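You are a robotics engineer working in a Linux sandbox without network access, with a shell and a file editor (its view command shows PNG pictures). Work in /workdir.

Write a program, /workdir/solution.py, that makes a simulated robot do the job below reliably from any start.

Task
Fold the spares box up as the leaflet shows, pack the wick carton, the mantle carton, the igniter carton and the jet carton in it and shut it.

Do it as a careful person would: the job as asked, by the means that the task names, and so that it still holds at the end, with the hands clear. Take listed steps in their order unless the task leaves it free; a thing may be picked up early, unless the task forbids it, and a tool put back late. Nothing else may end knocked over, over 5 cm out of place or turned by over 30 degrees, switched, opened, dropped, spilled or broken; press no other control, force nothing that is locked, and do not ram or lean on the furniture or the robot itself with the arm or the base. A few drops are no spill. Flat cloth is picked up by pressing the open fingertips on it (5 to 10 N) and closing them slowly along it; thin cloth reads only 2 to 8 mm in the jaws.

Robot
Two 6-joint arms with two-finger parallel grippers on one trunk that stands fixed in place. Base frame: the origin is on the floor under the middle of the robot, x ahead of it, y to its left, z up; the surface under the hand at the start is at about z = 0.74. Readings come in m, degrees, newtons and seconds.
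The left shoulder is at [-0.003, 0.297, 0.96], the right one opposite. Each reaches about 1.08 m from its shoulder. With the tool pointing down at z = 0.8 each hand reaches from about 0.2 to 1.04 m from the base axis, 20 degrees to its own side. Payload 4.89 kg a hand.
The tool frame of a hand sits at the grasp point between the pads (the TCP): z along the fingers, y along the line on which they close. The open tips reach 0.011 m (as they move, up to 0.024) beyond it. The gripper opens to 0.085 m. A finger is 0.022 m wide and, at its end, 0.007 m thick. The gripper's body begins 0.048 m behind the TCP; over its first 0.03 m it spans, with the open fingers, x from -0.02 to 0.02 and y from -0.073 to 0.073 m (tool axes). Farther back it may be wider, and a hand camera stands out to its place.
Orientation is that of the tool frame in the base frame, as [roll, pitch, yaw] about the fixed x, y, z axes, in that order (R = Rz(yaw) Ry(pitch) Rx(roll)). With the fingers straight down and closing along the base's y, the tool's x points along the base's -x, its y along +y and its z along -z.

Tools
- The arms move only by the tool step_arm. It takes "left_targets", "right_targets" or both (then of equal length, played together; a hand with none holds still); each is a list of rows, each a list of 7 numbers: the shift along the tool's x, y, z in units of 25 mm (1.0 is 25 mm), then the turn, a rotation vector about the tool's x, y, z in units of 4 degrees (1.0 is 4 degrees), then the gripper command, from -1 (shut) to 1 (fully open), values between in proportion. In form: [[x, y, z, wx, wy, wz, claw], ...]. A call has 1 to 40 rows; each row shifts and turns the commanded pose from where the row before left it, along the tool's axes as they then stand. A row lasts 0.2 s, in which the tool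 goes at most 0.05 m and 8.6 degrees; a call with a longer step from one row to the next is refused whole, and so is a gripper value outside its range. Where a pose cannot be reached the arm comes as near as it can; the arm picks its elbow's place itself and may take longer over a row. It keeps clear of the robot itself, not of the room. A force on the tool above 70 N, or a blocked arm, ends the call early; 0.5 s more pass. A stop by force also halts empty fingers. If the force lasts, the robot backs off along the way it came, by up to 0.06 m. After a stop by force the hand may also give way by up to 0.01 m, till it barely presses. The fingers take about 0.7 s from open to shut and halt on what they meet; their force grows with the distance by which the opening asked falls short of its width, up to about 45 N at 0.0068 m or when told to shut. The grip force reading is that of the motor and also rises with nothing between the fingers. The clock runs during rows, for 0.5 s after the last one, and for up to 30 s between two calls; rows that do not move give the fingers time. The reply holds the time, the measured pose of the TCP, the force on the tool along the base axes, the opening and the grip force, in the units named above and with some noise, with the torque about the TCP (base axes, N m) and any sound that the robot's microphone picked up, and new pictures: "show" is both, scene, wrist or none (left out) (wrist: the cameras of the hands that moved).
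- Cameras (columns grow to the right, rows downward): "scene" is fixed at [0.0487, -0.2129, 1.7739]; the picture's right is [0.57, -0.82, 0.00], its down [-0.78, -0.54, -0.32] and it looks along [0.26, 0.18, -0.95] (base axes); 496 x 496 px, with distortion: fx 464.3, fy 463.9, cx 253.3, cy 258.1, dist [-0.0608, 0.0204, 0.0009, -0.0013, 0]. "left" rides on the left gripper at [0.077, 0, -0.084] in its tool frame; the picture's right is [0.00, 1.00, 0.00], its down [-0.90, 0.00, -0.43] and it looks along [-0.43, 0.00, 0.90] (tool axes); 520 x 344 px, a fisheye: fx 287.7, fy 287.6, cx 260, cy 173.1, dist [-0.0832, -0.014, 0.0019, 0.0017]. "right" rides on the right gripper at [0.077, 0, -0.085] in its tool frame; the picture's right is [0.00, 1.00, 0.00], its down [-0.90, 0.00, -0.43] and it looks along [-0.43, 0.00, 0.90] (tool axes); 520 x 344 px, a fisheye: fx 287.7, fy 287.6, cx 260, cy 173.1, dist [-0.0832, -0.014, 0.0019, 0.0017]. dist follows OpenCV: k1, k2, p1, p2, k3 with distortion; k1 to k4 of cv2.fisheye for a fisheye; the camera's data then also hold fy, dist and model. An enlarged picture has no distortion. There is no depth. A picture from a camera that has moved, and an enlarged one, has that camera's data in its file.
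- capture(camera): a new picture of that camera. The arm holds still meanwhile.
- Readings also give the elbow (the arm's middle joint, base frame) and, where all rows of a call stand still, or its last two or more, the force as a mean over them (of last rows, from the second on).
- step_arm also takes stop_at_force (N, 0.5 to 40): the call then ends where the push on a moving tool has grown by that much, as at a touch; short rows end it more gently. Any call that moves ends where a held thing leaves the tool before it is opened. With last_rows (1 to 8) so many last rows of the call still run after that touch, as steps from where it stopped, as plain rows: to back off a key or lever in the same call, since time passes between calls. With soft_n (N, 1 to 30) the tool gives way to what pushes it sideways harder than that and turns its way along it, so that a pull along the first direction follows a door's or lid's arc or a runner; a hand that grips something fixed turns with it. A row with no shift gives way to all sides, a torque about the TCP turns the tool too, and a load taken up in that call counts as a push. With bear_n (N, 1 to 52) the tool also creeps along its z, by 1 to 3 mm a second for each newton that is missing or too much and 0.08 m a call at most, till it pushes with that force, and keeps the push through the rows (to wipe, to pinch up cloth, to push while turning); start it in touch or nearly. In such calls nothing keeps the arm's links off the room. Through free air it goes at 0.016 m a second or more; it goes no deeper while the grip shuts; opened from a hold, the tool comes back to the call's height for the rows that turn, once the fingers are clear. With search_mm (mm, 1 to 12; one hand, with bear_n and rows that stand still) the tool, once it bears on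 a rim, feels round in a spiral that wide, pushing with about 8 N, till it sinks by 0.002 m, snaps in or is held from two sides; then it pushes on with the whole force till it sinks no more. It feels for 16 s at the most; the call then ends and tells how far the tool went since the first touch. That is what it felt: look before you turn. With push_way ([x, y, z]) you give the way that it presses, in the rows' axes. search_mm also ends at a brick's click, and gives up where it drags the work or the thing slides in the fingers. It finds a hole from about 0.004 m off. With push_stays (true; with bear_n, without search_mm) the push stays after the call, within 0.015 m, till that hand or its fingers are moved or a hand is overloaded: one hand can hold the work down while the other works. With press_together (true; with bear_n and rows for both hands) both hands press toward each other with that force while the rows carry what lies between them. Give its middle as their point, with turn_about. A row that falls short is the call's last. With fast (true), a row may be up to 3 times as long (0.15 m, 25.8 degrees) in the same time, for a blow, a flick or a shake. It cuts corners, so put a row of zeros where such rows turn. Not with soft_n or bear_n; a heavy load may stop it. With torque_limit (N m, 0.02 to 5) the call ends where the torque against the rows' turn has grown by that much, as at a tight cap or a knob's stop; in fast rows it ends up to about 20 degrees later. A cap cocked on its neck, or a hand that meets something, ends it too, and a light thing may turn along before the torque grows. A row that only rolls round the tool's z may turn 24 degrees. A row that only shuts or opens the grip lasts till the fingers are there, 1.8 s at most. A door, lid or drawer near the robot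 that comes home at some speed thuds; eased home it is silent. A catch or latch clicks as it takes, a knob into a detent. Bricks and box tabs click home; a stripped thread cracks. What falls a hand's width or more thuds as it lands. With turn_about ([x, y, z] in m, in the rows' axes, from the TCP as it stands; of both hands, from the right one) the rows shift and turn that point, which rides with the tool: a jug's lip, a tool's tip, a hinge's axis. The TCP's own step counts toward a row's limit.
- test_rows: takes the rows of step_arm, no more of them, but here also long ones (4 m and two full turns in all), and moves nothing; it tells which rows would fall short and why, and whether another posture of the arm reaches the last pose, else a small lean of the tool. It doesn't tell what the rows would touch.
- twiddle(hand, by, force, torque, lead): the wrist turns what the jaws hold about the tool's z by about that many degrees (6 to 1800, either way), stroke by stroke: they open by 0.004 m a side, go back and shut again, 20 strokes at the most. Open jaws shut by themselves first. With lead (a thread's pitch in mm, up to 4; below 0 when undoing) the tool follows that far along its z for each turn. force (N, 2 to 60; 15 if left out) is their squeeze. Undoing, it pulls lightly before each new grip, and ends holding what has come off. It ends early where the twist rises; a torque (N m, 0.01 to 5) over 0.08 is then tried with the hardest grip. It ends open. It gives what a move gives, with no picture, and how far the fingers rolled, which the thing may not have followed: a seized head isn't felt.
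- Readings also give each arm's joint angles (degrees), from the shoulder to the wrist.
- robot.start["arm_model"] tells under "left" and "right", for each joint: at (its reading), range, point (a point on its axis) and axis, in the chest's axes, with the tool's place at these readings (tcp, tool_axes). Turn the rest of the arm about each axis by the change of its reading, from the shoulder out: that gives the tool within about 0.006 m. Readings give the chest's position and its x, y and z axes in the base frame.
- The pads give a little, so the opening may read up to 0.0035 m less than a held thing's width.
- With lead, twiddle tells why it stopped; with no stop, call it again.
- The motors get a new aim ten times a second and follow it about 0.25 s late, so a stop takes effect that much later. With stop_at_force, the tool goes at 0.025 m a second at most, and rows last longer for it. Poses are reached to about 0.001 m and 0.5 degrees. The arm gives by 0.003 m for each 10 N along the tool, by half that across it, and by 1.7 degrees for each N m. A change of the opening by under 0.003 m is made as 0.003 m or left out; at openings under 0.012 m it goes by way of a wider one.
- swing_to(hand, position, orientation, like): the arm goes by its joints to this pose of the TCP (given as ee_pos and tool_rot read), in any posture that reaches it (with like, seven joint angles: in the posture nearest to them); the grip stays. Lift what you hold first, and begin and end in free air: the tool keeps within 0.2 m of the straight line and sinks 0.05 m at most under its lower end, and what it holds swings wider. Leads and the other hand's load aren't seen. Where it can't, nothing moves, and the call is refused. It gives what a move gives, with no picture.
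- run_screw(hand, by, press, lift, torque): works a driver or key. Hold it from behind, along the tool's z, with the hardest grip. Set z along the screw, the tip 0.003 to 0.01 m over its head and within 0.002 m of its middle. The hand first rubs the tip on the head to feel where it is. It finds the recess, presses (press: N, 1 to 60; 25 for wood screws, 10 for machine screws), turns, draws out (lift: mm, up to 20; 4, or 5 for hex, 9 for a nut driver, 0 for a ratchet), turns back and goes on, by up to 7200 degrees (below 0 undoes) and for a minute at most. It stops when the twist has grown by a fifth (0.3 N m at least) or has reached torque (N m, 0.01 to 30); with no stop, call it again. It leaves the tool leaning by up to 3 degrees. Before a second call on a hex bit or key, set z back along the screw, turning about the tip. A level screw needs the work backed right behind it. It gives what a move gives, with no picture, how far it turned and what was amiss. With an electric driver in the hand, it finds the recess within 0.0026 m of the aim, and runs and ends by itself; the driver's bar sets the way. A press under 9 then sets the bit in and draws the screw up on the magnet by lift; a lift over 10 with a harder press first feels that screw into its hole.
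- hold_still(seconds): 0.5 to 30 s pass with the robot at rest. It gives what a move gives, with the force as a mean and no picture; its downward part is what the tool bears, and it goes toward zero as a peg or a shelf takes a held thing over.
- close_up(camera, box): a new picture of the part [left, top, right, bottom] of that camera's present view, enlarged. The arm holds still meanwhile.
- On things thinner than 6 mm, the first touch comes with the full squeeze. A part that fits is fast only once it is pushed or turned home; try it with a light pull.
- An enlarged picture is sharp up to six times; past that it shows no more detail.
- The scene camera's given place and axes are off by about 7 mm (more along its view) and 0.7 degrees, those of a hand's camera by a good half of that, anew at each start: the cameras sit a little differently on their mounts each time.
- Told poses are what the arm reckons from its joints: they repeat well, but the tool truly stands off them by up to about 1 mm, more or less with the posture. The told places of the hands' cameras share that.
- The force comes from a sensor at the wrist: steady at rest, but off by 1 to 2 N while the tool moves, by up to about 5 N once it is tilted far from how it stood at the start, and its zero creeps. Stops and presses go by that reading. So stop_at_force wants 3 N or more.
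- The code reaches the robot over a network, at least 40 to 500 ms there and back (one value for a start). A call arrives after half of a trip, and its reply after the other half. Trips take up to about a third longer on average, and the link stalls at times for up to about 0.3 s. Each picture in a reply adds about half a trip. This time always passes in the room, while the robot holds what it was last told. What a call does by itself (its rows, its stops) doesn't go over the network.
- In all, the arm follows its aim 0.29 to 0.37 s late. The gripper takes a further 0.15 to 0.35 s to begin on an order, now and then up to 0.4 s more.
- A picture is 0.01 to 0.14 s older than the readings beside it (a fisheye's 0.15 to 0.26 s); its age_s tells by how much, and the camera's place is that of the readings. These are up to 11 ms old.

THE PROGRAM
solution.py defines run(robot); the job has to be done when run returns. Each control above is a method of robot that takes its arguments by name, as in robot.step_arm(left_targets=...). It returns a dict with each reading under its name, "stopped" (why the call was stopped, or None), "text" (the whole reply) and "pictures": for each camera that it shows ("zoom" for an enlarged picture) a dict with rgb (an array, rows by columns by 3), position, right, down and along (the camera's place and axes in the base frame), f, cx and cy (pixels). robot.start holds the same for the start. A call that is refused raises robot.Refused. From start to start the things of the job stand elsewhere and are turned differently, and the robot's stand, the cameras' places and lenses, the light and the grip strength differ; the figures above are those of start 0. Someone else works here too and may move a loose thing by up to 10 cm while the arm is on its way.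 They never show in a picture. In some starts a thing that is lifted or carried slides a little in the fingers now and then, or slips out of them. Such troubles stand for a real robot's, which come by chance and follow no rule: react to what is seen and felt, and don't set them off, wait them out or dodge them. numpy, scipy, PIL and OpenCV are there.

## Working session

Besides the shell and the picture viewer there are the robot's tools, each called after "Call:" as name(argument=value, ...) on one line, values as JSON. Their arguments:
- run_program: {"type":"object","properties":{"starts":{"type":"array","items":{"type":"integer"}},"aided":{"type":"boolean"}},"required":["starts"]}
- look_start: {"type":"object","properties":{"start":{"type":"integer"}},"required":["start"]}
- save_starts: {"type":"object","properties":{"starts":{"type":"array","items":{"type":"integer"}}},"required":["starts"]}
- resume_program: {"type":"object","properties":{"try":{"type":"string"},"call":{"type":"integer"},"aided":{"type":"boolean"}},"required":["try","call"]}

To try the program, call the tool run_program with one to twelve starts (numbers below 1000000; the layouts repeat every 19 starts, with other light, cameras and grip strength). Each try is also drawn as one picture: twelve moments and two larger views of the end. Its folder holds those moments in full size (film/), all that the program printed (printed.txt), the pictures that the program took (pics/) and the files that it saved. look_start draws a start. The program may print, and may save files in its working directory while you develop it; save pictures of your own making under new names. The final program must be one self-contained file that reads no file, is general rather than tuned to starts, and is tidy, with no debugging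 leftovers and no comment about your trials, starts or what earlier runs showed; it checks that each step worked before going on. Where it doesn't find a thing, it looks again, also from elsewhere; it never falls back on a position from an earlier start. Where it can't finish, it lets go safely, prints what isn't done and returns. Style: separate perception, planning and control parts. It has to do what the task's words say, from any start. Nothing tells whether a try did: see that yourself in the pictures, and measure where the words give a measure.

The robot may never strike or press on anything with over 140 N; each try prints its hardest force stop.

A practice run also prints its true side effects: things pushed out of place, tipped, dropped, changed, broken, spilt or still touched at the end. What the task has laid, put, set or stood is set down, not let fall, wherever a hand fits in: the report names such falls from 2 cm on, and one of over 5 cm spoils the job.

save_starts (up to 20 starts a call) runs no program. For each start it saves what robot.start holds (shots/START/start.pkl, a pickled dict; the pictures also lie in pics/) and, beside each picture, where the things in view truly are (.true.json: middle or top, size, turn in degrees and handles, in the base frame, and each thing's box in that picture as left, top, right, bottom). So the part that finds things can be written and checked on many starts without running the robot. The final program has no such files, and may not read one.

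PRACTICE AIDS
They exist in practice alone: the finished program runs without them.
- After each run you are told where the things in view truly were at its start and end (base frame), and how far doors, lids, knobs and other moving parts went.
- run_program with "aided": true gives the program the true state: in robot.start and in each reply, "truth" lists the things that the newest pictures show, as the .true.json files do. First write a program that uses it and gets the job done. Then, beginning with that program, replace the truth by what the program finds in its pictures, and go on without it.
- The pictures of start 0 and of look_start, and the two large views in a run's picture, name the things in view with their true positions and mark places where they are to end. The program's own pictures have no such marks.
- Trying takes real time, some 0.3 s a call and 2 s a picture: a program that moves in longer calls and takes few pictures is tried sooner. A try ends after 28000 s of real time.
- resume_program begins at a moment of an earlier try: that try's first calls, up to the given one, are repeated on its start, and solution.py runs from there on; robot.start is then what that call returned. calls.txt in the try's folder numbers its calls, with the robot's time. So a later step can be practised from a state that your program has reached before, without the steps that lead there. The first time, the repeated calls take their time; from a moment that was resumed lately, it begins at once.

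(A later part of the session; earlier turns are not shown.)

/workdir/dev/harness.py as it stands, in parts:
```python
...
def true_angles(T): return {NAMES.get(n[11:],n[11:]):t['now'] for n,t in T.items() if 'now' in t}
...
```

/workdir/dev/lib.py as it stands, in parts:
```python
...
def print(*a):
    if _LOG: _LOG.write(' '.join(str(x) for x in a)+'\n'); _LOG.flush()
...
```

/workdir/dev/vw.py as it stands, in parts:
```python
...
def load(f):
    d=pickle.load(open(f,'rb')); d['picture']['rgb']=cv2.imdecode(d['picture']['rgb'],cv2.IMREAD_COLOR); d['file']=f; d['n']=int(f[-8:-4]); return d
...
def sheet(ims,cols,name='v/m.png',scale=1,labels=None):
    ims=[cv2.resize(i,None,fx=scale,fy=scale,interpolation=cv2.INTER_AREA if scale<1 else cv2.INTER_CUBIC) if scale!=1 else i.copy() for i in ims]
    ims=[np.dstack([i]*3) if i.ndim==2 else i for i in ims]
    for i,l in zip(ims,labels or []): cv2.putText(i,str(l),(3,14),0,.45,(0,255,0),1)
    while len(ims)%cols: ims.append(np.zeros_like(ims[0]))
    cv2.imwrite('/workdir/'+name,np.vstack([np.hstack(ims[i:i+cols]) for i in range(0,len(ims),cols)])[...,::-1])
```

```bash
cd /workdir; cat dev/harness.py; cat dev/lg.py; cat dev/sub.py; cat dev/build.py; cat solution.py; ls dev
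```

```text
"""Development wrapper: logs every call, saves pictures with the truth, checkpoints the job's state."""
import sys,os,pickle,time,traceback,glob,builtins
sys.path[:0]=['/workdir/src','/workdir/dev']
import e_job,d_control,c_planning,b_perception
from e_job import *
import layouts
LOG=open('log.txt','a')
def log(*a): LOG.write(' '.join(str(x) for x in a)+'\n'); LOG.flush()
fm=lambda v,k=1:'('+','.join(f'{x*k:.1f}' for x in v)+')'
NAMES={'lid flap':'flap','left lid wing':'left wing','right lid wing':'right wing'}
SH={'right side':'RS','left side':'LS','right front ear':'RF','left front ear':'LF','right back ear':'RB','left back ear':'LB','front wall':'FW','wall top':'WT','inner wall':'IW','back wall':'BW','lid':'LID','flap':'FL','left wing':'LW','right wing':'RW'}
class Spy:
    def __init__(s,robot): s.r=robot; s.n=0; s.T={}; s.fresh={}; s.start=robot.start; s.Refused=robot.Refused; s.job=None; s.clock=0; s.take(robot.start); s.watch=()
    def take(s,r):
        if r.get('truth'): s.fresh={t['name']:t for t in r['truth']}; s.T.update(s.fresh)
        s.clock=r.get('clock',s.clock)
    def __getattr__(s,name):
        def call(**kw):
            st=[f.name for f in traceback.extract_stack()]; watch=name=='step_arm' and any(n in s.watch for n in st) and 'travel' not in st
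            r=getattr(s.r,name)(**kw,**({'show':'both'} if watch else {})); s.n+=1; s.take(r)
            if name=='step_arm':
                fr=[f for f in traceback.extract_stack()[:-1] if 'src/' in f.filename and f.name not in('move','go','go_both','reach','<lambda>','attempt')]
                o=f"#{s.n} "+'.'.join(f.name for f in fr[-2:])+f':{fr[-1].lineno}' if fr else f'#{s.n}'
                for h in HANDS:
                    F=np.array(r[h+'_contact_force'])
                    if h+'_targets' in kw:
                        p=np.array(r[h+'_ee_pos']); p=s.job.box.place.local(p) if s.job and s.job.box else p
                        o+=f" {h[0].upper()}[{len(kw[h+'_targets'])}] p={fm(p,1000)} F={fm(F)} g={r[h+'_finger_gap']*1000:.1f}/{r[h+'_grip_force']:.0f}"
                    elif np.linalg.norm(F)>6: o+=f" |{h[0]}F={fm(F)}"
                ex=[l[:150] for l in r['text'].split('\n') if l.startswith('heard') or 'out of reach' in l]
                log(o,(r['stopped'] or '')[:70],*ex)
                if watch: b=true_box(s,s.job.box); log('       seen',show(b))
            return r
        return call
def true_angles(T): return {NAMES.get(n[11:],n[11:]):t['now'] for n,t in T.items() if 'now' in t}
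def true_box(spy,box):
    box=box.bent(true_angles(spy.fresh)); Fr=box.frames(); A=[];Q=[]
    for n,t in spy.fresh.items():
        k=NAMES.get(n[11:],n[11:])
        if 'pivot' in t and (k in('back wall','lid','flap')+WINGS if box.rocked else True):
            R,tt=Fr[k]; A.append((R@PANELS[k].hinge+tt)[:2]); Q.append(t['pivot'][:2])
    if len(A)<3: return box
    A=np.array(A);Q=np.array(Q); a=A-A.mean(0);q=Q-Q.mean(0)
    yaw=np.degrees(np.arctan2((a[:,0]*q[:,1]-a[:,1]*q[:,0]).sum(),(a*q).sum()))
    return replace(box,place=Place(*(Q.mean(0)-turn(Z,yaw)[:2,:2]@A.mean(0)),yaw))
def show(b): return f"({b.place.x:.4f},{b.place.y:.4f},{b.place.yaw:.1f}) "+' '.join(f"{v}={b.angles[k]:.0f}" for k,v in SH.items() if abs(b.angles[k])>=.5)
def record(spy,hand,picture,poses):
    os.makedirs('views',exist_ok=True); j=spy.job; b=j.box
    d=dict(hand=hand,picture={**picture,'rgb':cv2.imencode('.png',picture['rgb'])[1]},poses={h:tuple(p) for h,p in poses.items()},truth=spy.fresh,step=spy.step,mount=j.mounts[hand].copy(),unsure=list(j.unsure),
           guess=b and (tuple(b.place),b.angles,b.rocked,b.locked),caller=[f.name for f in traceback.extract_stack() if 'src/' in f.filename])
    pickle.dump(d,open(f'views/{spy.n:04d}.pkl','wb'))
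def perr(b,t,per=360): d=t.local(b.origin); return '(%.1f,%.1f,%.1f)'%(d[0]*1000,d[1]*1000,wrap(b.yaw-t.yaw,per))
def timed(mod,name):
    f=getattr(mod,name)
    def g(*a,**k):
        t=time.time(); r=f(*a,**k); dt=time.time()-t
        if name=='choose_place': log('   PLACE',a[1][0],fm(r[0][:2],1000),round(r[0][2],1),'room',round(r[1]*1000),f'{dt:.0f}s')
        elif name=='best_way': log('   WAY',[w is r[0] for w in a[0]].index(True),'room',round(r[1]*1000))
        elif name=='plan_transfer': log('   TRANSFER',r.hand,'span',r.span,'open',round(r.pick.gap,3),'spot',fm(a[0].box.place.local(r.spot.place.origin)[:2],1000))
        elif name=='fit_box': log('     fit',len(a[0]),'clear' if r[1] else 'UNCLEAR','pinned' if pinned_down(a[0],r[0]) else 'LOOSE')
        elif dt>1: log('   slow',name,round(dt,1))
        return r
    setattr(mod,name,g)
DRY=False
def instrument(spy,job):
    for n in('choose_place','best_way','free_path','plan_transfer')+(() if DRY else ('fit_box',)):
        if getattr(e_job,n).__name__==n: timed(e_job,n)
    if DRY: return
    def view(hand,picture,poses,mount): record(spy,hand,picture,poses); return b_perception.View(hand,picture,poses,mount)
    e_job.View=view
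    look,locate,survey=job.look,job.locate,job.survey
    def report(before):
        b=job.box; o='     SEEN '+show(b)+(' gap=%.1f'%(b.lid_gap()*1000) if b.angles['lid']>20 else '')
        if before: o+=' moved '+perr(b.place,before.place)
        if spy.fresh: t=true_box(spy,b); o+=' ERR '+perr(b.place,t.place)+' '+' '.join(f'{v}:{t.angles[k]:.0f}' for k,v in SH.items() if abs(t.angles[k]-b.angles[k])>3)
        log(o)
    def look2(hand): before=job.box; look(hand); report(before)
    def locate2(name):
        before=job.scene.cartons.get(name); locate(name); c=job.scene.cartons[name]; t=spy.fresh.get(name+' carton')
        log('     CARTON',name,fm(job.box.place.local(c.place.origin)[:2],1000),'top',c.height,'score %.2f white %.2f'%b_perception.DEBUG[-1][1:],'moved',before and perr(c.place,before.place,180),'ERR',t and perr(c.place,Place(*t['centre'][:2],t['yaw']),180))
    def survey2():
        survey(); report(None); sc=job.scene; log('     mounts',*[fm(m[:3],1000)+fm(m[3:]) for m in job.mounts.values()],'edge',round(sc.table_edge,3),'cartons',list(sc.cartons))
        for n,b,per in(('spares box leaflet',sc.leaflet,360),('spares board',sc.board,180)):
            if n in spy.T: log('     ',n,perr(b.place,Place(*spy.T[n]['centre'][:2],spy.T[n]['yaw']),per))
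    spot=job.spot_carton
    def spot2(view,name,reach=.13):
        before=job.scene.cartons.get(name); r=spot(view,name,reach)
        if sys._getframe(1).f_code.co_name=='pack':
            t=spy.fresh.get(name+' carton'); c=job.scene.cartons[name]
            log('     CLOSE',name,r,'score %.2f white %.2f'%b_perception.DEBUG[-1][1:],'moved',perr(c.place,before.place,180),'ERR',t and perr(c.place,Place(*t['centre'][:2],t['yaw']),180))
        return r
    job.look,job.locate,job.survey,job.spot_carton=look2,locate2,survey2,spot2
def main(robot,resume=None,stop_before=None,patch=None,watch=()):
    spy=Spy(robot); spy.watch=watch; job=Job(spy); spy.job=job; t0=time.time(); skip=None
    if resume:
        st=pickle.load(open(glob.glob('/workdir/runs/'+resume[0]+'/state_%d.pkl'%resume[1])[0],'rb')); skip=st['step']; spy.n+=resume[1]; spy.T.update(st['T'])
        job.__dict__.update(st['job']); job.hands.aims=st['aims']; job.hands.holds=st['holds']
    instrument(spy,job)
    def say(*a): log('!!!',*a,'@',[f'{f.name}:{f.lineno}' for f in traceback.extract_tb(sys.exc_info()[2]) if 'src/' in f.filename][1:]); builtins.print(*[str(x)[:110] for x in a])
    e_job.print=say
    if patch: patch(job,spy)
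    try:
        for name,step in job.steps():
            if skip and name!=skip: continue
            skip=None; spy.step=name
            if stop_before and stop_before in name: return
            log(f'=== {name} (call {spy.n}, clock {spy.clock:.0f}, real {time.time()-t0:.0f})')
            pickle.dump(dict(step=name,T=spy.T,aims=job.hands.aims,holds=job.hands.holds,job={k:job.__dict__[k] for k in('scene','mounts','spots','unsure')}),open(f'state_{spy.n}.pkl','wb'))
            if not job.attempt(name,step): print('FAILED',name); break
        job.withdraw()
    except Exception as e:
        log(traceback.format_exc()); print('CRASH',spy.step,repr(e))
    log(f'=== end (call {spy.n}, clock {spy.clock:.0f}, real {time.time()-t0:.0f})')
"""lg.py RUN FROM [TO]: compact part of a log"""
import sys,re
on=False; out=[]
for l in open(f'/workdir/runs/{sys.argv[1]}/log.txt'):
    if not on and re.search(sys.argv[2],l): on=True
    elif on and len(sys.argv)>3 and re.search(sys.argv[3],l): break
    if not on or re.search(r'\.travel:|park|hold\.press|press\.approach|after_stop|fit \d clear pinned',l): continue
    l=l.rstrip(); l=re.sub(r'stopped in row (\d+) \((\w)\w+ hand\): the (force on the tool )?(\w+).{0,50}',r'STOP r\1 \2 \4 ',l); l=re.sub(r'^(#\d+) \w+\.',r'\1 ',l)
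    if 'ear' not in sys.argv[2] and 'sides' not in sys.argv[2]: l=re.sub(r'RS=\S+ LS=\S+ RF=\S+ LF=\S+ RB=\S+ LB=\S+ ','',l)
    if 'BW=' in l: l=re.sub(r'FW=\S+ WT=\S+ IW=\S+ ','',l)
    if l.startswith('       seen') and out: out[-1]+=' ||'+l[11:]
    else: out.append(l[:190])
print('\n'.join(out))
def sub(f,a,b):
    f={'a':'src/a_geometry.py','b':'src/b_perception.py','c':'src/c_planning.py','d':'src/d_control.py','e':'src/e_job.py'}.get(f,f)
    f=f if f[0]=='/' else '/workdir/'+f
    s=open(f).read(); assert s.count(a)==1,(f,a,s.count(a)); open(f,'w').write(s.replace(a,b))
"""Concatenates src/ into one self-contained file."""
import glob,re,sys
s='\n\n\n'.join(''.join(l for l in open(f) if not l.rstrip().endswith('# DEV')).strip() for f in sorted(glob.glob('/workdir/src/[a-e]_*.py')))+'\n'
open(sys.argv[1] if len(sys.argv)>1 else '/workdir/solution.py','w').write(s); print(s.count('\n'),'lines')
import sys; sys.path.insert(0,'/workdir/dev'); import harness
from harness import *
def patch(job,spy):
    go=job.go
    def go2(hand,poses,**o):
        if sys._getframe(1).f_code.co_name=='shut':
            for p in poses:
                if go(hand,[p],rest=1,**o): return True
            return False
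        return go(hand,poses,**o)
    job.go=go2
def run(robot): harness.main(robot,patch=patch,watch=('tuck_wings','carry_lid_over','go2x','shut'))
__pycache__
build.py
cam.py
chk.py
close_k.py
close_k2.py
detail.py
dry.py
harness.py
kin.py
layouts.py
lg.py
lib.py
log.sh
mont.py
pv.py
sub.py
vw.py
```

```bash
cd /workdir; python dev/lg.py 047_start1 'shut the lid' | cut -c1-230 | head -70
```

```text
=== shut the lid (call 298, clock 917, real 1228)
   WAY 0 room 27
     SEEN (0.4343,0.1469,4.6) BW=29 LID=-1 FL=103 LW=47 RW=55 moved (0.3,-0.0,0.1) ERR (0.5,-0.8,-0.1) RW:50
#302 approach:100 R[5] p=(-35.1,-93.2,48.4) F=(-1.0,-0.5,0.6) g=29.6/0 || (0.4337,0.1478,4.7) BW=30 LID=-1 FL=101 LW=47 RW=55
#303 grip:95 R[5] p=(-35.1,-93.2,48.5) F=(-0.2,-0.2,0.3) g=9.6/30 || (0.4336,0.1484,4.6) BW=30 LID=-1 FL=101 LW=47 RW=55
#305 carry_lid_over:444 L[7] p=(87.8,336.6,63.4) F=(-0.1,0.0,0.2) g=72.1/0 || (0.4338,0.1480,4.7) BW=29 LID=-2 FL=101 LW=47 RW=50
#306 carry_lid_over:445 L[40] p=(87.7,70.6,201.5) F=(-0.2,0.6,-0.1) g=72.1/0 || (0.4348,0.1111,1.2) BW=29 LID=13 FL=101 LW=47 RW=50
#307 carry_lid_over:445 L[13] p=(87.5,14.9,177.4) F=(-0.1,0.4,0.9) g=72.1/1 || (0.4363,0.0958,2.0) BW=29 LID=34 FL=101 LW=50 RW=50
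#308 carry_lid_over:446 L[12] p=(87.6,-18.2,183.9) F=(-0.3,-0.1,1.0) g=72.4/0 || (0.4364,0.0960,1.9) BW=29 LID=36 FL=101 LW=50 RW=50
#309 grip:95 R[5] p=(-35.1,-93.2,48.3) F=(-0.6,0.2,0.1) g=19.6/0 || (0.4336,0.1476,4.6) BW=90 LID=36 FL=101 LW=50 RW=50
#310 carry_lid_over:450 R[12] p=(-145.8,-159.1,222.2) F=(-0.8,-0.6,0.2) g=19.6/0 || (0.4335,0.1480,4.7) BW=91 LID=36 FL=101 LW=50 RW=50
#312 tuck_wings:455 R[7] p=(-125.6,-14.8,167.6) F=(-1.4,-0.3,0.1) g=0.0/24 || (0.4335,0.1480,4.6) BW=91 LID=36 FL=101 LW=50 RW=50
#313 tuck_wings:457 L[17] p=(61.7,-18.2,184.4) F=(8.3,0.2,1.0) g=75.6/5 R[17] p=(-99.0,-14.4,167.0) F=(-11.2,-1.4,1.1) g=0.0/24 || (0.4332,0.1521,4.1) BW=90 LID=35 FL=101 LW=96 RW=94
#314 tuck_wings:457 L[17] p=(59.4,-53.0,138.4) F=(6.0,-1.3,3.6) g=75.2/4 R[17] p=(-98.2,-45.9,122.0) F=(-7.8,-0.1,-0.8) g=0.0/25 || (0.4347,0.1547,3.8) BW=82 LID=64 FL=101 LW=94 RW=100
#315 tuck_wings:457 L[10] p=(75.0,-52.5,136.9) F=(-0.6,-0.4,0.2) g=72.1/0 R[10] p=(-113.3,-46.1,122.4) F=(-0.2,-0.3,-0.4) g=0.0/25 STOP r5 l held  || (0.4337,0.1567,4.0) BW=82 LID=65 FL=101 LW=86 RW=87
#316 tuck_wings:457 L[6] p=(87.6,-52.4,137.0) F=(-0.5,-0.4,0.2) g=72.1/0 R[6] p=(-125.4,-47.1,122.3) F=(-0.7,0.1,0.6) g=0.0/25 || (0.4341,0.1571,4.2) BW=82 LID=64 FL=101 LW=86 RW=86
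#317 tuck_wings:460 R[5] p=(-163.4,-47.5,172.2) F=(-0.8,0.0,-0.2) g=0.0/24 || (0.4341,0.1571,4.2) BW=82 LID=64 FL=101 LW=86 RW=86
#319 shut:423 L[2] p=(87.8,-40.0,116.5) F=(0.3,-1.4,1.0) g=72.4/0 || (0.4300,0.1719,7.1) BW=81 LID=66 FL=110 LW=86 RW=86
#320 shut:423 L[2] p=(87.3,-45.1,106.7) F=(-0.3,-0.1,0.5) g=72.1/0 || (0.4300,0.1719,7.1) BW=81 LID=66 FL=105 LW=86 RW=86
#321 shut:423 L[2] p=(87.3,-49.7,95.4) F=(-0.4,-0.3,0.5) g=72.1/0 || (0.4300,0.1719,7.0) BW=81 LID=66 FL=103 LW=86 RW=86
#322 shut:423 L[2] p=(87.1,-53.5,84.2) F=(-0.2,-0.2,0.5) g=72.1/0 || (0.4300,0.1719,7.0) BW=81 LID=66 FL=103 LW=86 RW=86
#323 shut:423 L[2] p=(87.4,-56.8,72.9) F=(-0.3,-0.6,0.4) g=72.1/0 || (0.4300,0.1719,7.0) BW=81 LID=66 FL=103 LW=86 RW=86
#324 shut:423 L[2] p=(87.2,-58.7,61.2) F=(-0.5,-0.1,0.2) g=72.1/0 || (0.4300,0.1719,7.0) BW=81 LID=66 FL=103 LW=86 RW=86
#325 shut:423 L[2] p=(87.6,-59.6,49.2) F=(-0.2,-0.1,0.1) g=72.1/0 || (0.4300,0.1719,7.0) BW=81 LID=66 FL=103 LW=86 RW=86
#326 shut:423 L[2] p=(87.8,-59.6,38.1) F=(-0.2,-0.2,0.4) g=72.1/0 || (0.4300,0.1719,7.0) BW=81 LID=66 FL=103 LW=86 RW=86
#327 shut:423 L[2] p=(89.3,-59.9,37.0) F=(-0.5,-0.3,4.3) g=72.8/2 STOP r2 l changed  || (0.4308,0.1715,7.2) BW=81 LID=66 FL=102 LW=86 RW=86
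#329 lift_off:123 L[7] p=(88.0,-59.6,116.5) F=(-0.4,-0.5,-0.3) g=72.1/0 || (0.4308,0.1716,7.3) BW=81 LID=65 FL=102 LW=86 RW=86
     fit 1 clear LOOSE
     fit 2 UNCLEAR LOOSE
     fit 3 UNCLEAR LOOSE
!!! Trouble with 'shut the lid': the box is not to be seen @ ['shut:428', 'look:119']
     SEEN (0.4140,0.2503,25.7) BW=79 LID=2 FL=105 LW=52 RW=58 moved (-12.0,104.7,21.2) ERR (-2.1,23.4,0.6) LB:85 BW:44 LID:34
   WAY 0 room 58
     SEEN (0.4188,0.2495,25.5) BW=79 LID=1 FL=105 LW=54 RW=61 moved (3.9,-2.9,-0.2) ERR (1.8,20.7,0.4) LB:85 BW:44 LID:34 RW:57
#342 approach:100 R[5] p=(-35.5,-92.2,67.3) F=(-1.4,0.9,2.6) g=29.6/0 STOP r3 r changed  || (0.4258,0.2300,25.1) BW=44 LID=34 FL=105 LW=55 RW=61
!!! Trouble with 'shut the lid': the right hand met something on its way @ ['shut:419', 'carry_lid_over:438', 'approach:101']
#343 lift_off:123 R[5] p=(-35.6,-92.4,99.9) F=(-1.3,0.2,-0.5) g=29.6/0
     SEEN (0.4181,0.2489,25.4) BW=79 LID=2 FL=105 LW=56 RW=64 moved (-0.9,-0.2,-0.1) ERR (1.0,20.4,0.2) LB:85 BW:44 LID:34 RW:57
   WAY 0 room 59
     SEEN (0.4176,0.2489,25.3) BW=78 LID=3 FL=105 LW=57 RW=67 moved (-0.5,0.2,-0.1) ERR (0.5,20.6,0.2) LB:85 BW:44 LID:34 RW:57
#349 approach:100 R[5] p=(-34.9,-92.2,67.4) F=(-0.9,1.1,2.6) g=30.0/0 STOP r3 r changed  || (0.4258,0.2300,25.1) BW=44 LID=34 FL=105 LW=55 RW=67
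!!! Trouble with 'shut the lid': the right hand met something on its way @ ['shut:419', 'carry_lid_over:438', 'approach:101']
#350 lift_off:123 R[5] p=(-35.5,-93.3,99.0) F=(-0.5,0.3,-0.3) g=30.4/0
     SEEN (0.4176,0.2488,25.2) BW=77 LID=4 FL=105 LW=57 RW=69 moved (-0.0,-0.1,-0.1) ERR (0.5,20.5,0.0) LB:85 BW:44 LID:34 RW:57
   WAY 0 room 58
     SEEN (0.4181,0.2491,25.4) BW=77 LID=4 FL=105 LW=57 RW=72 moved (0.5,0.1,0.2) ERR (1.0,20.6,0.2) RB:85 LB:85 BW:44 LID:34 RW:57
#356 approach:100 R[5] p=(-35.5,-92.8,67.4) F=(-1.6,1.4,2.2) g=30.0/0 STOP r3 r changed  || (0.4258,0.2300,25.1) BW=44 LID=34 FL=105 LW=55 RW=72
!!! Trouble with 'shut the lid': the right hand met something on its way @ ['shut:419', 'carry_lid_over:438', 'approach:101']
#357 lift_off:123 R[5] p=(-35.6,-93.2,98.8) F=(-1.4,0.0,-0.3) g=30.0/0
     SEEN (0.4179,0.2488,25.0) BW=77 LID=4 FL=105 LW=57 RW=74 moved (-0.3,-0.2,-0.3) ERR (0.8,20.4,-0.1) RB:85 LB:85 BW:44 LID:34 RW:57
   WAY 0 room 58
     SEEN (0.4181,0.2491,25.1) BW=77 LID=4 FL=105 LW=56 RW=75 moved (0.3,0.2,0.0) ERR (1.1,20.6,-0.1) RB:85 LB:85 BW:44 LID:34 RW:57
#363 approach:100 R[5] p=(-35.6,-93.1,67.7) F=(-0.6,0.9,0.6) g=29.6/0 STOP r3 r changed  || (0.4260,0.2300,25.1) BW=44 LID=34 FL=105 LW=55 RW=75
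!!! Trouble with 'shut the lid': the right hand met something on its way @ ['shut:419', 'carry_lid_over:438', 'approach:101']
#364 lift_off:123 R[5] p=(-35.3,-93.1,99.8) F=(-1.0,0.7,0.0) g=30.0/0
=== end (call 365, clock 1116, real 1520)
```

```bash
cd /workdir; python dev/lg.py 047_start11 'pack the jet' | cut -c1-200; ls runs/047_start11 | head -30; ls runs/047_start11/views | tail -20
```

```text
=== pack the jet carton (call 314, clock 883, real 1208)
     CARTON jet (-18.0,-417.7) top 0.028 score 0.30 white 1.00 moved (3.2,-15.2,-1.6) ERR (-1.3,1.0,0.1)
   TRANSFER right span 0.036 open 0.056 spot (-40.0,-42.0)
     CLOSE jet True score 0.29 white 1.00 moved (-0.2,-0.2,-0.2) ERR (-1.5,0.7,-0.1)
#319 approach:100 R[5] p=(-18.3,-417.7,34.9) F=(0.1,0.3,0.2) g=56.0/0
#320 grip:95 R[5] p=(-18.3,-417.7,34.9) F=(0.0,0.0,1.2) g=35.6/9
#321 carry:131 R[20] p=(-32.8,-184.9,72.8) F=(0.2,-0.3,-0.1) g=32.0/0 STOP r13 r held 
!!! Trouble with 'pack the jet carton': STOP r13 r held e measured one @ ['pack:407', 'carry:131', 'move:79']
#322 lift_off:123 R[5] p=(-32.7,-185.1,99.6) F=(0.1,-0.1,-0.6) g=32.0/0
     SEEN (0.3523,0.1766,5.4) BW=29 FL=103 LW=49 RW=54 moved (-0.5,0.1,-0.1) ERR (-1.6,1.0,-0.5) WT:90 RW:50
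     CARTON jet (-26.0,-246.6) top 0.028 score 0.29 white 1.00 moved (2.0,-0.4,-1.5) ERR (-1.5,1.7,0.2)
   TRANSFER right span 0.036 open 0.056 spot (-40.0,-42.0)
     CLOSE jet True score 0.30 white 1.00 moved (-0.7,-0.1,-0.8) ERR (-2.1,1.5,-0.6)
#329 approach:100 R[5] p=(-25.9,-246.2,35.1) F=(-0.6,0.3,0.1) g=56.0/0
#330 grip:95 R[5] p=(-25.9,-246.2,35.2) F=(-0.4,0.3,0.4) g=35.6/9
#331 carry:131 R[14] p=(-35.2,-109.7,74.0) F=(-0.2,0.0,0.1) g=32.0/0 STOP r10 r held 
!!! Trouble with 'pack the jet carton': STOP r10 r held e measured one @ ['pack:407', 'carry:131', 'move:79']
#332 lift_off:123 R[5] p=(-35.3,-109.7,100.2) F=(0.0,0.1,-0.2) g=32.0/0
     SEEN (0.3520,0.1760,5.2) BW=29 FL=103 LW=50 RW=54 moved (-0.3,-0.6,-0.2) ERR (-1.9,0.4,-0.7) WT:90 RW:50
     CARTON jet (-29.8,-151.1) top 0.017 score 0.28 white 1.00 moved (-4.3,5.8,89.2) ERR (0.2,2.8,0.5)
   TRANSFER right span 0.036 open 0.056 spot (-40.0,-42.0)
     CLOSE jet True score 0.27 white 1.00 moved (0.3,-0.1,0.4) ERR (0.5,2.7,0.9)
#339 approach:100 R[5] p=(-29.8,-150.8,30.2) F=(0.3,-0.3,2.1) g=56.0/0 STOP r4 r changed 
!!! Trouble with 'pack the jet carton': the right hand met something on its way @ ['pack:401', 'approach:101']
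#340 lift_off:123 R[7] p=(-30.0,-151.2,100.4) F=(0.3,-0.1,-0.6) g=56.0/0
     SEEN (0.3523,0.1766,5.4) BW=30 FL=102 LW=50 RW=54 moved (0.4,0.6,0.2) ERR (-1.6,1.0,-0.5) WT:90 RW:50
     CARTON jet (-30.7,-151.8) top 0.017 score 0.28 white 1.00 moved (-4.2,5.6,89.7) ERR (0.1,2.6,0.1)
   TRANSFER right span 0.036 open 0.056 spot (-40.0,-42.0)
     CLOSE jet True score 0.27 white 1.00 moved (0.4,0.0,-0.1) ERR (0.6,2.6,0.1)
#347 approach:100 R[5] p=(-30.6,-151.6,30.4) F=(0.0,-0.3,1.6) g=56.0/0 STOP r4 r changed 
!!! Trouble with 'pack the jet carton': the right hand met something on its way @ ['pack:401', 'approach:101']
#348 lift_off:123 R[7] p=(-30.7,-151.6,99.5) F=(-0.1,0.4,-0.4) g=56.0/0
     SEEN (0.3526,0.1764,5.4) BW=29 FL=103 LW=50 RW=54 moved (0.2,-0.2,0.0) ERR (-1.3,0.7,-0.5) WT:90 RW:50
     CARTON jet (-30.9,-151.2) top 0.017 score 0.28 white 1.00 moved (-4.0,5.9,88.9) ERR (0.2,3.0,0.3)
   TRANSFER right span 0.036 open 0.056 spot (-40.0,-42.0)
     CLOSE jet True score 0.27 white 1.00 moved (0.5,-0.0,-0.3) ERR (0.6,3.0,0.1)
#355 approach:100 R[5] p=(-31.1,-151.2,30.4) F=(0.3,-0.1,0.8) g=56.0/0 STOP r4 r changed 
!!! Trouble with 'pack the jet carton': the right hand met something on its way @ ['pack:401', 'approach:101']
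#356 lift_off:123 R[7] p=(-31.4,-151.3,100.2) F=(0.4,0.1,0.0) g=56.0/0
=== end (call 357, clock 977, real 1305)
calls.txt
film
film.png
log.txt
pics
printed.txt
solution.py
state_1.pkl
state_146.pkl
state_170.pkl
state_202.pkl
state_250.pkl
state_262.pkl
state_28.pkl
state_286.pkl
state_300.pkl
state_314.pkl
state_87.pkl
views
0298.pkl
0300.pkl
0302.pkl
0304.pkl
0312.pkl
0314.pkl
0316.pkl
0318.pkl
0324.pkl
0326.pkl
0328.pkl
0334.pkl
0336.pkl
0338.pkl
0342.pkl
0344.pkl
0346.pkl
0350.pkl
0352.pkl
0354.pkl
```

```bash
cd /workdir; cat runs/047_start11/printed.txt; cat dev/vw.py; cat dev/pv.py; python - <<'E'
import pickle,cv2,sys
sys.path[:0]=['src','dev']
import numpy as np
for n in('0336','0338'):
    d=pickle.load(open(f'runs/047_start11/views/{n}.pkl','rb'))
    im=cv2.imdecode(d['picture']['rgb'],1)[...,::-1]
    print(d['truth'].get('jet carton'), d['truth'].get('spares board'))
    cv2.imwrite(f'v/{n}.png',cv2.resize(im,None,fx=1.5,fy=1.5))
cv2.imwrite('v/m.png',np.hstack([cv2.imread('v/0336.png'),cv2.imread('v/0338.png')]))
E
```

```text
Trouble with 'pack the jet carton': stopped in row 13 (right hand): the held thing left the tool; the commande
Trouble with 'pack the jet carton': stopped in row 10 (right hand): the held thing left the tool; the commande
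Trouble with 'pack the jet carton': the right hand met something on its way
Trouble with 'pack the jet carton': the right hand met something on its way
Trouble with 'pack the jet carton': the right hand met something on its way
FAILED pack the jet carton
"""Loads saved views."""
import pickle,glob,sys,cv2,numpy as np
sys.path[:0]=['/workdir/src','/workdir/dev']
def load(f):
    d=pickle.load(open(f,'rb')); d['picture']['rgb']=cv2.imdecode(d['picture']['rgb'],cv2.IMREAD_COLOR); d['file']=f; d['n']=int(f[-8:-4]); return d
def views(run): return [load(f) for f in sorted(glob.glob(f'/workdir/runs/{run}/views/*.pkl'))]
def sheet(ims,cols,name='v/m.png',scale=1,labels=None):
    ims=[cv2.resize(i,None,fx=scale,fy=scale,interpolation=cv2.INTER_AREA if scale<1 else cv2.INTER_CUBIC) if scale!=1 else i.copy() for i in ims]
    ims=[np.dstack([i]*3) if i.ndim==2 else i for i in ims]
    for i,l in zip(ims,labels or []): cv2.putText(i,str(l),(3,14),0,.45,(0,255,0),1)
    while len(ims)%cols: ims.append(np.zeros_like(ims[0]))
    cv2.imwrite('/workdir/'+name,np.vstack([np.hstack(ims[i:i+cols]) for i in range(0,len(ims),cols)])[...,::-1])
import sys,os; sys.path[:0]=['/workdir/dev','/workdir/src']; os.chdir('/tmp')
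from vw import *; from b_perception import *; import harness
class S: pass
def truebox(v):
    s=S(); s.fresh={t:x for t,x in v['truth'].items()}; g=v['guess']; return harness.true_box(s,Box(Place(*g[0]),dict(g[1]),*g[2:]))
def mk(v,m=None): return View(v['hand'],v['picture'],{h:Pose(*p) for h,p in v['poses'].items()},v.get('mount',np.zeros(6)).copy() if m is None else m)
def draw(v,view,box,k=2,reach=6):
    im=v['picture']['rgb'].copy(); im[np.isnan(view.light)]//=3; im=cv2.resize(im,None,fx=k,fy=k,interpolation=cv2.INTER_CUBIC)
    e=visible_edges(box,view.eye); p,n,o,E=evidence(view,box,e,reach); c=lambda q:tuple(((q+.5)*k-.5).round().astype(int))
    for i in range(len(p)):
        t=n[i][::-1]*[1,-1]*4; cv2.line(im,c(p[i]-t),c(p[i]+t),(0,255,255) if e.fluted[i] else (0,0,255),1)
        if np.nanmax(np.r_[E[i],0])>.1: j=np.nanargmax(E[i]); cv2.circle(im,c(p[i]+o[j]*n[i]),2,(0,255,0) if E[i,j]>.5 else (255,0,0),-1)
    return im
if __name__=='__main__':
    ims=[]
    for run,n in (('042_start14',15),('042_start14',99),('042_start14',232),('042_start14',306)):
        v=load(f'/workdir/runs/{run}/views/{n:04d}.pkl'); ims.append(draw(v,mk(v),truebox(v)))
    sheet(ims,2,scale=.8)
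{'name': 'jet carton', 'centre': [0.336, 0.02, 0.756], 'size': [0.044, 0.036, 0.017], 'yaw': 3.0, 'tilt': 26, 'foot_top_z': [0.74, 0.773]} {'name': 'spares board', 'centre': [0.379, -0.14, 0.745], 'size': [0.14, 0.3, 0.011], 'yaw': -2.0, 'tilt': 0, 'foot_top_z': [0.74, 0.751]}
{'name': 'jet carton', 'centre': [0.336, 0.02, 0.756], 'size': [0.044, 0.036, 0.017], 'yaw': 3.0, 'tilt': 26, 'foot_top_z': [0.74, 0.773]} {'name': 'spares board', 'centre': [0.379, -0.14, 0.745], 'size': [0.14, 0.3, 0.011], 'yaw': -2.0, 'tilt': 0, 'foot_top_z': [0.74, 0.751]}
```

View /workdir/v/m.png

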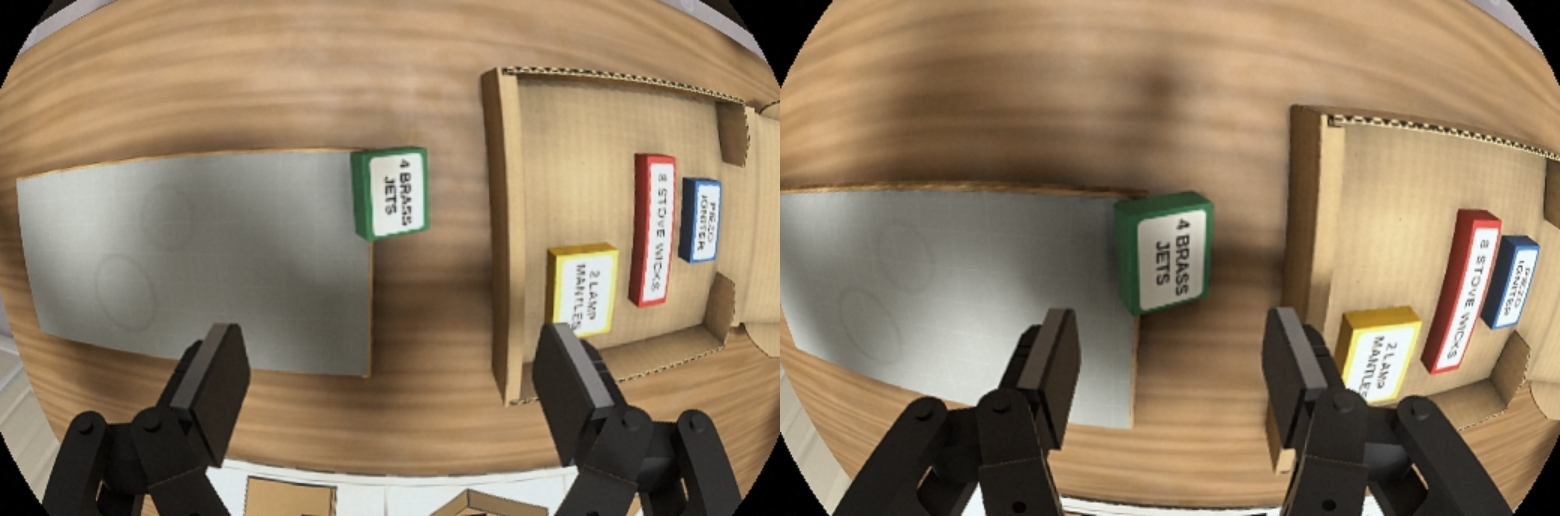

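```bash
cd /workdir; for r in runs/042* runs/043* runs/047*; do echo "$r: $(awk '/=== pack the wick/,/=== shut/' $r/log.txt | grep -E 'pack.grip|pack.carry|!!!|TRANSFER' | sed -E 's/.*TRANSFER (.).* span 0.0(..).*/ [\1\2/; s/.*pack.grip.* g=(\S+).*/g\1/; s/.*pack.carry:131.*stopped in row ([0-9]+).*/SLIP(r\1)/; s/.*pack.carry:.* g=(\S+) *$/c\1/; s/.*pack.carry:.*stopped.*/stop/; s/!!!.*: (.{25}).*/!\1!/' | tr '\n' ' ')"; done | cut -c1-420
```

```text
runs/042_start11: g25.6/11 g33.1/0 g43.2/15 g51.6/0 g35.2/29 g43.2/0 
runs/042_start14: g25.5/18 g32.7/0 g43.3/22 g51.3/0 g35.3/38 g43.3/0 
runs/042_start6: 
runs/043_start0: 
runs/043_start10:  [r26 g25.5/12 c25.5/12 c25.5/12 g32.8/0  [r44 g43.2/10 c43.2/9 c43.2/9 g50.8/0  [r32 g31.6/12 c31.6/12 c31.6/12 g38.9/0  [r36 g35.7/13 c35.7/12 c35.7/13 g42.9/0 
runs/043_start2:  [r26 g25.6/18 c25.6/18 c25.6/18 g32.8/0  [r44 g43.3/13 c43.3/13 c43.3/14 g51.7/0  [r32 g31.5/16 c31.5/16 stop g38.9/0  [r36 g35.7/16 c35.7/16 c35.7/16 g42.8/0 
runs/043_start3:  [r26 g25.5/10 c25.5/10 c25.5/10 g33.2/0  [r44 g43.6/9 c43.6/10 c43.6/10 g50.8/0  [r32 g31.7/10 c31.7/10 stop g38.7/0  [r36 g35.6/11 c35.6/10 c35.6/11 g43.1/0 
runs/043_start4:  [r26 g25.6/15 c25.6/14 c25.6/15 g32.9/0  [r44 g43.2/14 c43.2/14 c43.2/14 g51.6/0  [r32 g31.6/14 c31.6/14 c31.6/14 g38.9/0  [r36 g35.5/15 c35.5/15 c35.5/15 g42.8/0 
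runs/043_start5:  [r26 g25.6/15 c25.6/16 c25.6/15 g32.8/0  [r44 g43.2/12 c43.2/12 c43.6/12 g50.8/0  [r32 g31.6/15 c31.6/15 c31.6/15 g38.7/0  [r36 g35.6/16 c35.6/15 c35.6/16 g42.8/0 
runs/043_start6:  [r26 g25.6/20 c25.6/21 c25.6/21 g32.8/0  [r44 g43.2/19 c43.2/18 c43.2/18 g51.1/0  [r32 !the right hand met someth!  [r32 g31.3/19 c31.3/19 c31.3/20 g39.6/0  [r36 g35.6/18 c35.6/18 c35.6/18 g43.6/0 
runs/043_start7:  [r26 g25.5/15 c25.5/16 c25.5/16 g32.8/0  [r44 g43.1/14 c43.1/14 c43.1/14 g51.7/0  [r32 g31.2/14 c31.2/14 stop g39.6/0  [r36 g35.6/15 c35.6/14 c35.6/15 g42.9/0 
runs/043_start8:  [r26 g25.6/15 c25.6/16 c25.6/15 g32.6/0  [r44 g43.2/11 c43.2/11 c43.2/11 g50.9/0  [r32 g31.7/11 c31.7/12 stop g38.7/0  [r36 g35.5/12 c35.5/12 c35.5/12 g42.9/0 
runs/043_start9:  [r26 g25.6/10 c25.6/10 c25.6/10 g33.2/0  [r44 g43.5/11 c43.5/10 c43.5/10 g50.8/0  [r32 g31.6/11 c31.6/10 stop g38.8/0  [r36 g35.6/10 c35.6/10 c35.6/11 g43.3/0 
runs/047_start1:  [r26 g25.6/11 c25.6/12 c25.6/11 g33.2/0  [r44 g43.6/9 c43.6/9 stop g50.8/0  [r32 g31.6/9 c31.6/10 c31.6/9 g39.2/0  [r36 g35.6/11 c35.6/11 stop g43.2/0 
runs/047_start11:  [r26 g25.6/8 c25.6/9 c25.6/8 g33.1/0  [r44 g43.6/8 c43.6/8 c43.6/8 g50.8/0  [r32 g31.6/8 c31.6/8 c31.6/8 g39.3/0  [r36 g35.6/9 SLIP(r13) !the held thing left the t!  [r36 g35.6/9 SLIP(r10) !the held thing left the t!  [r36 !the right hand met someth!  [r36 !the right hand met someth!  [r36 !the right hand met someth! 
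runs/047_start12:  [r26 g25.7/15 c25.7/15 c25.7/16 g32.8/0  [r44 g43.7/12 c43.7/11 stop g50.7/0  [r32 g31.6/14 c31.6/15 c31.6/15 g38.6/0  [r36 g35.5/14 c35.5/15 stop g42.9/0 
runs/047_start13:  [r26 g25.6/13 c25.6/13 stop g32.8/0  [r44 g43.2/12 c43.2/12 c43.2/13 g51.6/0  [r32 g31.6/12 c31.6/13 c31.6/12 g38.8/0  [r36 g35.6/13 c35.6/14 c35.6/13 g42.8/0 
runs/047_start14:  [r26 g25.5/14 c25.5/14 c25.5/15 g32.7/0  [r44 g43.3/14 c43.3/14 c43.3/14 g51.7/0  [r32 g31.5/14 c31.5/14 stop g38.8/0  [r36 g35.7/14 c35.7/14 stop g42.9/0 
runs/047_start15:  [r26 g25.6/10 SLIP(r5) !the held thing left the t!  [r26 g25.6/10 c25.6/9 c25.6/10 g33.2/0  [r44 g43.2/9 c43.2/10 c43.2/10 g50.8/0  [r32 g31.6/10 c31.6/10 c31.6/10 g38.8/0  [r36 g35.6/9 c35.6/12 stop c35.6/12 stop g42.8/0 !the jet carton does not l!  [r36 g35.6/10 c35.6/10 c35.6/10 g43.2/0 
runs/047_start16:  [r26 g25.6/15 c25.6/15 c25.6/14 g33.2/0  [r44 g43.6/12 c43.6/12 c43.6/12 g50.8/0  [r32 g31.6/14 c31.6/13 c31.6/14 g38.8/0  [r36 g35.6/14 c35.6/14 stop g42.8/0 
runs/047_start17:  [r26 g25.5/9 c25.5/9 stop g33.3/0  [r44 g43.7/9 c43.7/8 c43.7/9 g50.7/0  [r32 g31.6/9 c31.6/8 c31.6/9 g38.9/0  [r36 g35.6/9 SLIP(r8) !the held thing left the t!  [r36 g35.6/9 c35.6/9 c35.6/9 g43.1/0 
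runs/047_start18:  [r26 g25.5/16 c25.5/16 c25.5/17 g32.9/0  [r44 g43.7/13 c43.3/13 stop g50.7/0  [r32 g31.4/13 c31.4/13 c31.4/12 g38.9/0  [r36 g35.5/16 c35.5/17 c35.5/16 g42.9/0 
runs/047_start3:  [r26 g26.0/10 c26.0/10 c25.5/10 g33.2/0  [r44 g43.6/10 c43.1/10 stop g50.8/0  [r32 g28.4/0 g44.4/0 !the igniter carton was no!  [r32 g31.7/9 c31.7/10 c31.7/10 g38.7/0  [r36 g35.6/10 c35.6/10 c35.6/10 g43.1/0 
```

```bash
cd /workdir; cat > /tmp/t1.py <<'E'
import sys; sys.path.insert(0,'/workdir/dev')
from pv import *
ims=[];lab=[]
for run in sorted(glob.glob('/workdir/runs/04[37]_*')):
    run=run.split('/')[-1]
    for f in sorted(glob.glob(f'/workdir/runs/{run}/views/*.pkl')):
        d=pickle.load(open(f,'rb'))
        if d['step']=='shut the lid' and 'lid' in d['unsure']:
            t=harness.true_angles(d['truth'])
            print(run,f[-8:-4],d['hand'],{k:t.get(k) for k in('back wall','lid','left wing','right wing')})
E
python /tmp/t1.py | awk '{print}' | cut -c1-120 | head -80
```

```text
043_start10 0325 right {'back wall': 30.2, 'lid': None, 'left wing': 52.2, 'right wing': None}
043_start10 0335 right {'back wall': 30.2, 'lid': None, 'left wing': 52.2, 'right wing': None}
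043_start10 0345 right {'back wall': 30.2, 'lid': None, 'left wing': 52.2, 'right wing': None}
043_start10 0355 right {'back wall': 30.2, 'lid': None, 'left wing': 52.2, 'right wing': None}
043_start10 0365 right {'back wall': 30.2, 'lid': None, 'left wing': 52.2, 'right wing': None}
043_start2 0289 right {'back wall': 30.4, 'lid': None, 'left wing': 52.8, 'right wing': None}
043_start2 0299 right {'back wall': 30.4, 'lid': None, 'left wing': 52.8, 'right wing': None}
043_start2 0309 right {'back wall': 30.4, 'lid': None, 'left wing': 52.8, 'right wing': None}
043_start2 0319 right {'back wall': 30.4, 'lid': None, 'left wing': 52.8, 'right wing': None}
043_start2 0329 right {'back wall': 30.4, 'lid': None, 'left wing': 52.8, 'right wing': None}
043_start3 0379 right {'back wall': 30.7, 'lid': None, 'left wing': 50.9, 'right wing': 51.0}
043_start3 0381 right {'back wall': None, 'lid': -1.6, 'left wing': None, 'right wing': 51.0}
043_start3 0383 right {'back wall': 30.7, 'lid': -1.6, 'left wing': 50.9, 'right wing': 51.0}
043_start3 0385 right {'back wall': 30.7, 'lid': None, 'left wing': 50.9, 'right wing': 51.0}
043_start3 0387 right {'back wall': None, 'lid': -1.6, 'left wing': None, 'right wing': 51.0}
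043_start3 0389 right {'back wall': 30.7, 'lid': -1.6, 'left wing': 50.9, 'right wing': 51.0}
043_start3 0391 right {'back wall': 30.7, 'lid': None, 'left wing': 50.9, 'right wing': 51.0}
043_start3 0417 right {'back wall': None, 'lid': 22.5, 'left wing': 54.5, 'right wing': 55.4}
043_start3 0419 right {'back wall': None, 'lid': 22.5, 'left wing': None, 'right wing': 55.4}
043_start3 0421 right {'back wall': 39.6, 'lid': 22.5, 'left wing': 54.5, 'right wing': 55.4}
043_start3 0423 right {'back wall': None, 'lid': 22.5, 'left wing': 54.5, 'right wing': 55.4}
043_start3 0425 right {'back wall': None, 'lid': 22.5, 'left wing': None, 'right wing': 55.4}
043_start3 0427 right {'back wall': 39.6, 'lid': 22.5, 'left wing': 54.5, 'right wing': 55.4}
043_start3 0429 right {'back wall': None, 'lid': 22.5, 'left wing': 54.5, 'right wing': 55.4}
043_start3 0431 right {'back wall': None, 'lid': 22.5, 'left wing': None, 'right wing': 55.4}
043_start3 0433 right {'back wall': 39.6, 'lid': 22.5, 'left wing': 54.5, 'right wing': 55.4}
043_start4 0346 right {'back wall': 30.7, 'lid': None, 'left wing': 50.9, 'right wing': 51.5}
043_start4 0356 right {'back wall': 30.7, 'lid': None, 'left wing': 50.9, 'right wing': 51.5}
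043_start4 0384 right {'back wall': 90.6, 'lid': 89.5, 'left wing': 87.1, 'right wing': None}
043_start5 0347 right {'back wall': 30.2, 'lid': None, 'left wing': 50.7, 'right wing': 50.0}
043_start5 0357 right {'back wall': 30.2, 'lid': None, 'left wing': 50.7, 'right wing': 50.0}
043_start5 0367 right {'back wall': 30.2, 'lid': None, 'left wing': 50.7, 'right wing': 50.0}
043_start5 0377 right {'back wall': 30.2, 'lid': None, 'left wing': 50.7, 'right wing': 50.0}
043_start5 0387 right {'back wall': 30.2, 'lid': None, 'left wing': 50.7, 'right wing': 50.0}
043_start6 0361 right {'back wall': 28.9, 'lid': None, 'left wing': 52.6, 'right wing': None}
043_start6 0371 right {'back wall': 28.9, 'lid': None, 'left wing': 52.6, 'right wing': None}
043_start6 0381 right {'back wall': 28.9, 'lid': None, 'left wing': 52.6, 'right wing': None}
043_start6 0391 right {'back wall': 28.9, 'lid': None, 'left wing': 52.6, 'right wing': None}
043_start6 0401 right {'back wall': 28.9, 'lid': None, 'left wing': 52.6, 'right wing': None}
043_start7 0321 right {'back wall': 28.8, 'lid': -1.4, 'left wing': 52.6, 'right wing': None}
043_start7 0331 right {'back wall': 28.8, 'lid': -1.4, 'left wing': 52.6, 'right wing': None}
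043_start7 0341 right {'back wall': 28.8, 'lid': -1.4, 'left wing': 52.6, 'right wing': None}
043_start7 0351 right {'back wall': 28.8, 'lid': -1.4, 'left wing': 52.6, 'right wing': None}
043_start7 0361 right {'back wall': 28.8, 'lid': -1.4, 'left wing': 52.6, 'right wing': None}
043_start8 0311 right {'back wall': 30.4, 'lid': None, 'left wing': 49.9, 'right wing': 51.6}
043_start8 0321 right {'back wall': 30.4, 'lid': None, 'left wing': 49.9, 'right wing': 51.6}
043_start8 0331 right {'back wall': 30.4, 'lid': None, 'left wing': 49.9, 'right wing': 51.6}
043_start8 0341 right {'back wall': 30.4, 'lid': None, 'left wing': 49.9, 'right wing': 51.6}
043_start8 0351 right {'back wall': 30.4, 'lid': None, 'left wing': 49.9, 'right wing': 51.6}
043_start9 0327 right {'back wall': 27.6, 'lid': None, 'left wing': 50.1, 'right wing': 52.1}
043_start9 0337 right {'back wall': 27.6, 'lid': None, 'left wing': 50.1, 'right wing': 52.1}
043_start9 0347 right {'back wall': 27.6, 'lid': None, 'left wing': 50.1, 'right wing': 52.1}
043_start9 0357 right {'back wall': 27.6, 'lid': None, 'left wing': 50.1, 'right wing': 52.1}
043_start9 0367 right {'back wall': 27.6, 'lid': None, 'left wing': 50.1, 'right wing': 52.1}
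047_start1 0332 right {'back wall': None, 'lid': 33.9, 'left wing': 55.1, 'right wing': 57.0}
047_start1 0334 right {'back wall': None, 'lid': 33.9, 'left wing': 55.1, 'right wing': 57.0}
047_start1 0336 right {'back wall': 44.3, 'lid': 33.9, 'left wing': 55.1, 'right wing': 57.0}
047_start1 0338 right {'back wall': 44.3, 'lid': 33.9, 'left wing': 55.1, 'right wing': 57.0}
047_start12 0317 right {'back wall': 90.5, 'lid': 89.0, 'left wing': 87.0, 'right wing': 87.1}
047_start13 0343 right {'back wall': 90.6, 'lid': 91.6, 'left wing': 87.2, 'right wing': 87.2}
047_start14 0363 right {'back wall': 90.5, 'lid': 88.9, 'left wing': 87.0, 'right wing': 87.0}
047_start14 0381 right {'back wall': 90.6, 'lid': 91.7, 'left wing': 87.2, 'right wing': 87.2}
047_start14 0399 right {'back wall': 90.6, 'lid': 91.7, 'left wing': 87.2, 'right wing': 87.2}
047_start15 0381 right {'back wall': 90.6, 'lid': 89.0, 'left wing': 87.0, 'right wing': 87.0}
047_start16 0361 right {'back wall': 90.5, 'lid': 89.6, 'left wing': 87.1, 'right wing': 87.1}
047_start17 0354 right {'back wall': 90.6, 'lid': 91.6, 'left wing': 87.2, 'right wing': 87.2}
047_start17 0372 right {'back wall': 90.6, 'lid': 91.6, 'left wing': 87.2, 'right wing': 87.2}
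047_start17 0390 right {'back wall': 90.6, 'lid': 91.6, 'left wing': 87.2, 'right wing': 87.2}
047_start17 0408 right {'back wall': 90.6, 'lid': 91.6, 'left wing': 87.2, 'right wing': 87.2}
047_start18 0356 right {'back wall': 90.6, 'lid': 91.6, 'left wing': 87.2, 'right wing': 87.2}
047_start18 0374 right {'back wall': 90.6, 'lid': 91.6, 'left wing': 87.2, 'right wing': 87.2}
047_start18 0392 right {'back wall': 90.6, 'lid': 91.6, 'left wing': 87.2, 'right wing': 87.2}
047_start18 0410 right {'back wall': 90.6, 'lid': 91.7, 'left wing': 87.2, 'right wing': 87.2}
047_start18 0428 right {'back wall': 90.6, 'lid': 91.7, 'left wing': 87.2, 'right wing': 87.2}
047_start3 0377 right {'back wall': 90.6, 'lid': 91.6, 'left wing': 87.2, 'right wing': 87.2}
047_start3 0397 right {'back wall': 90.6, 'lid': 91.6, 'left wing': 87.2, 'right wing': 87.2}
047_start3 0399 right {'back wall': 90.6, 'lid': 91.6, 'left wing': 87.2, 'right wing': 87.2}
047_start3 0417 right {'back wall': 90.6, 'lid': 91.7, 'left wing': 87.2, 'right wing': 87.2}
047_start3 0435 right {'back wall': 90.6, 'lid': 91.7, 'left wing': 87.2, 'right wing': 87.2}
047_start3 0455 right {'back wall': 90.6, 'lid': 91.7, 'left wing': 87.2, 'right wing': 87.2}
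```

```bash
cd /workdir; cat > /tmp/t1.py <<'E'
import sys; sys.path.insert(0,'/workdir/dev')
from pv import *
ims=[];lab=[]
for run,n in (('047_start18',356),('047_start3',399),('047_start14',363),('047_start1',332)):
    v=load(f'/workdir/runs/{run}/views/{n:04d}.pkl'); ims.append(v['picture']['rgb'])
sheet(ims,2,scale=1.5)
E
python /tmp/t1.py
```

```text
(no output)
```

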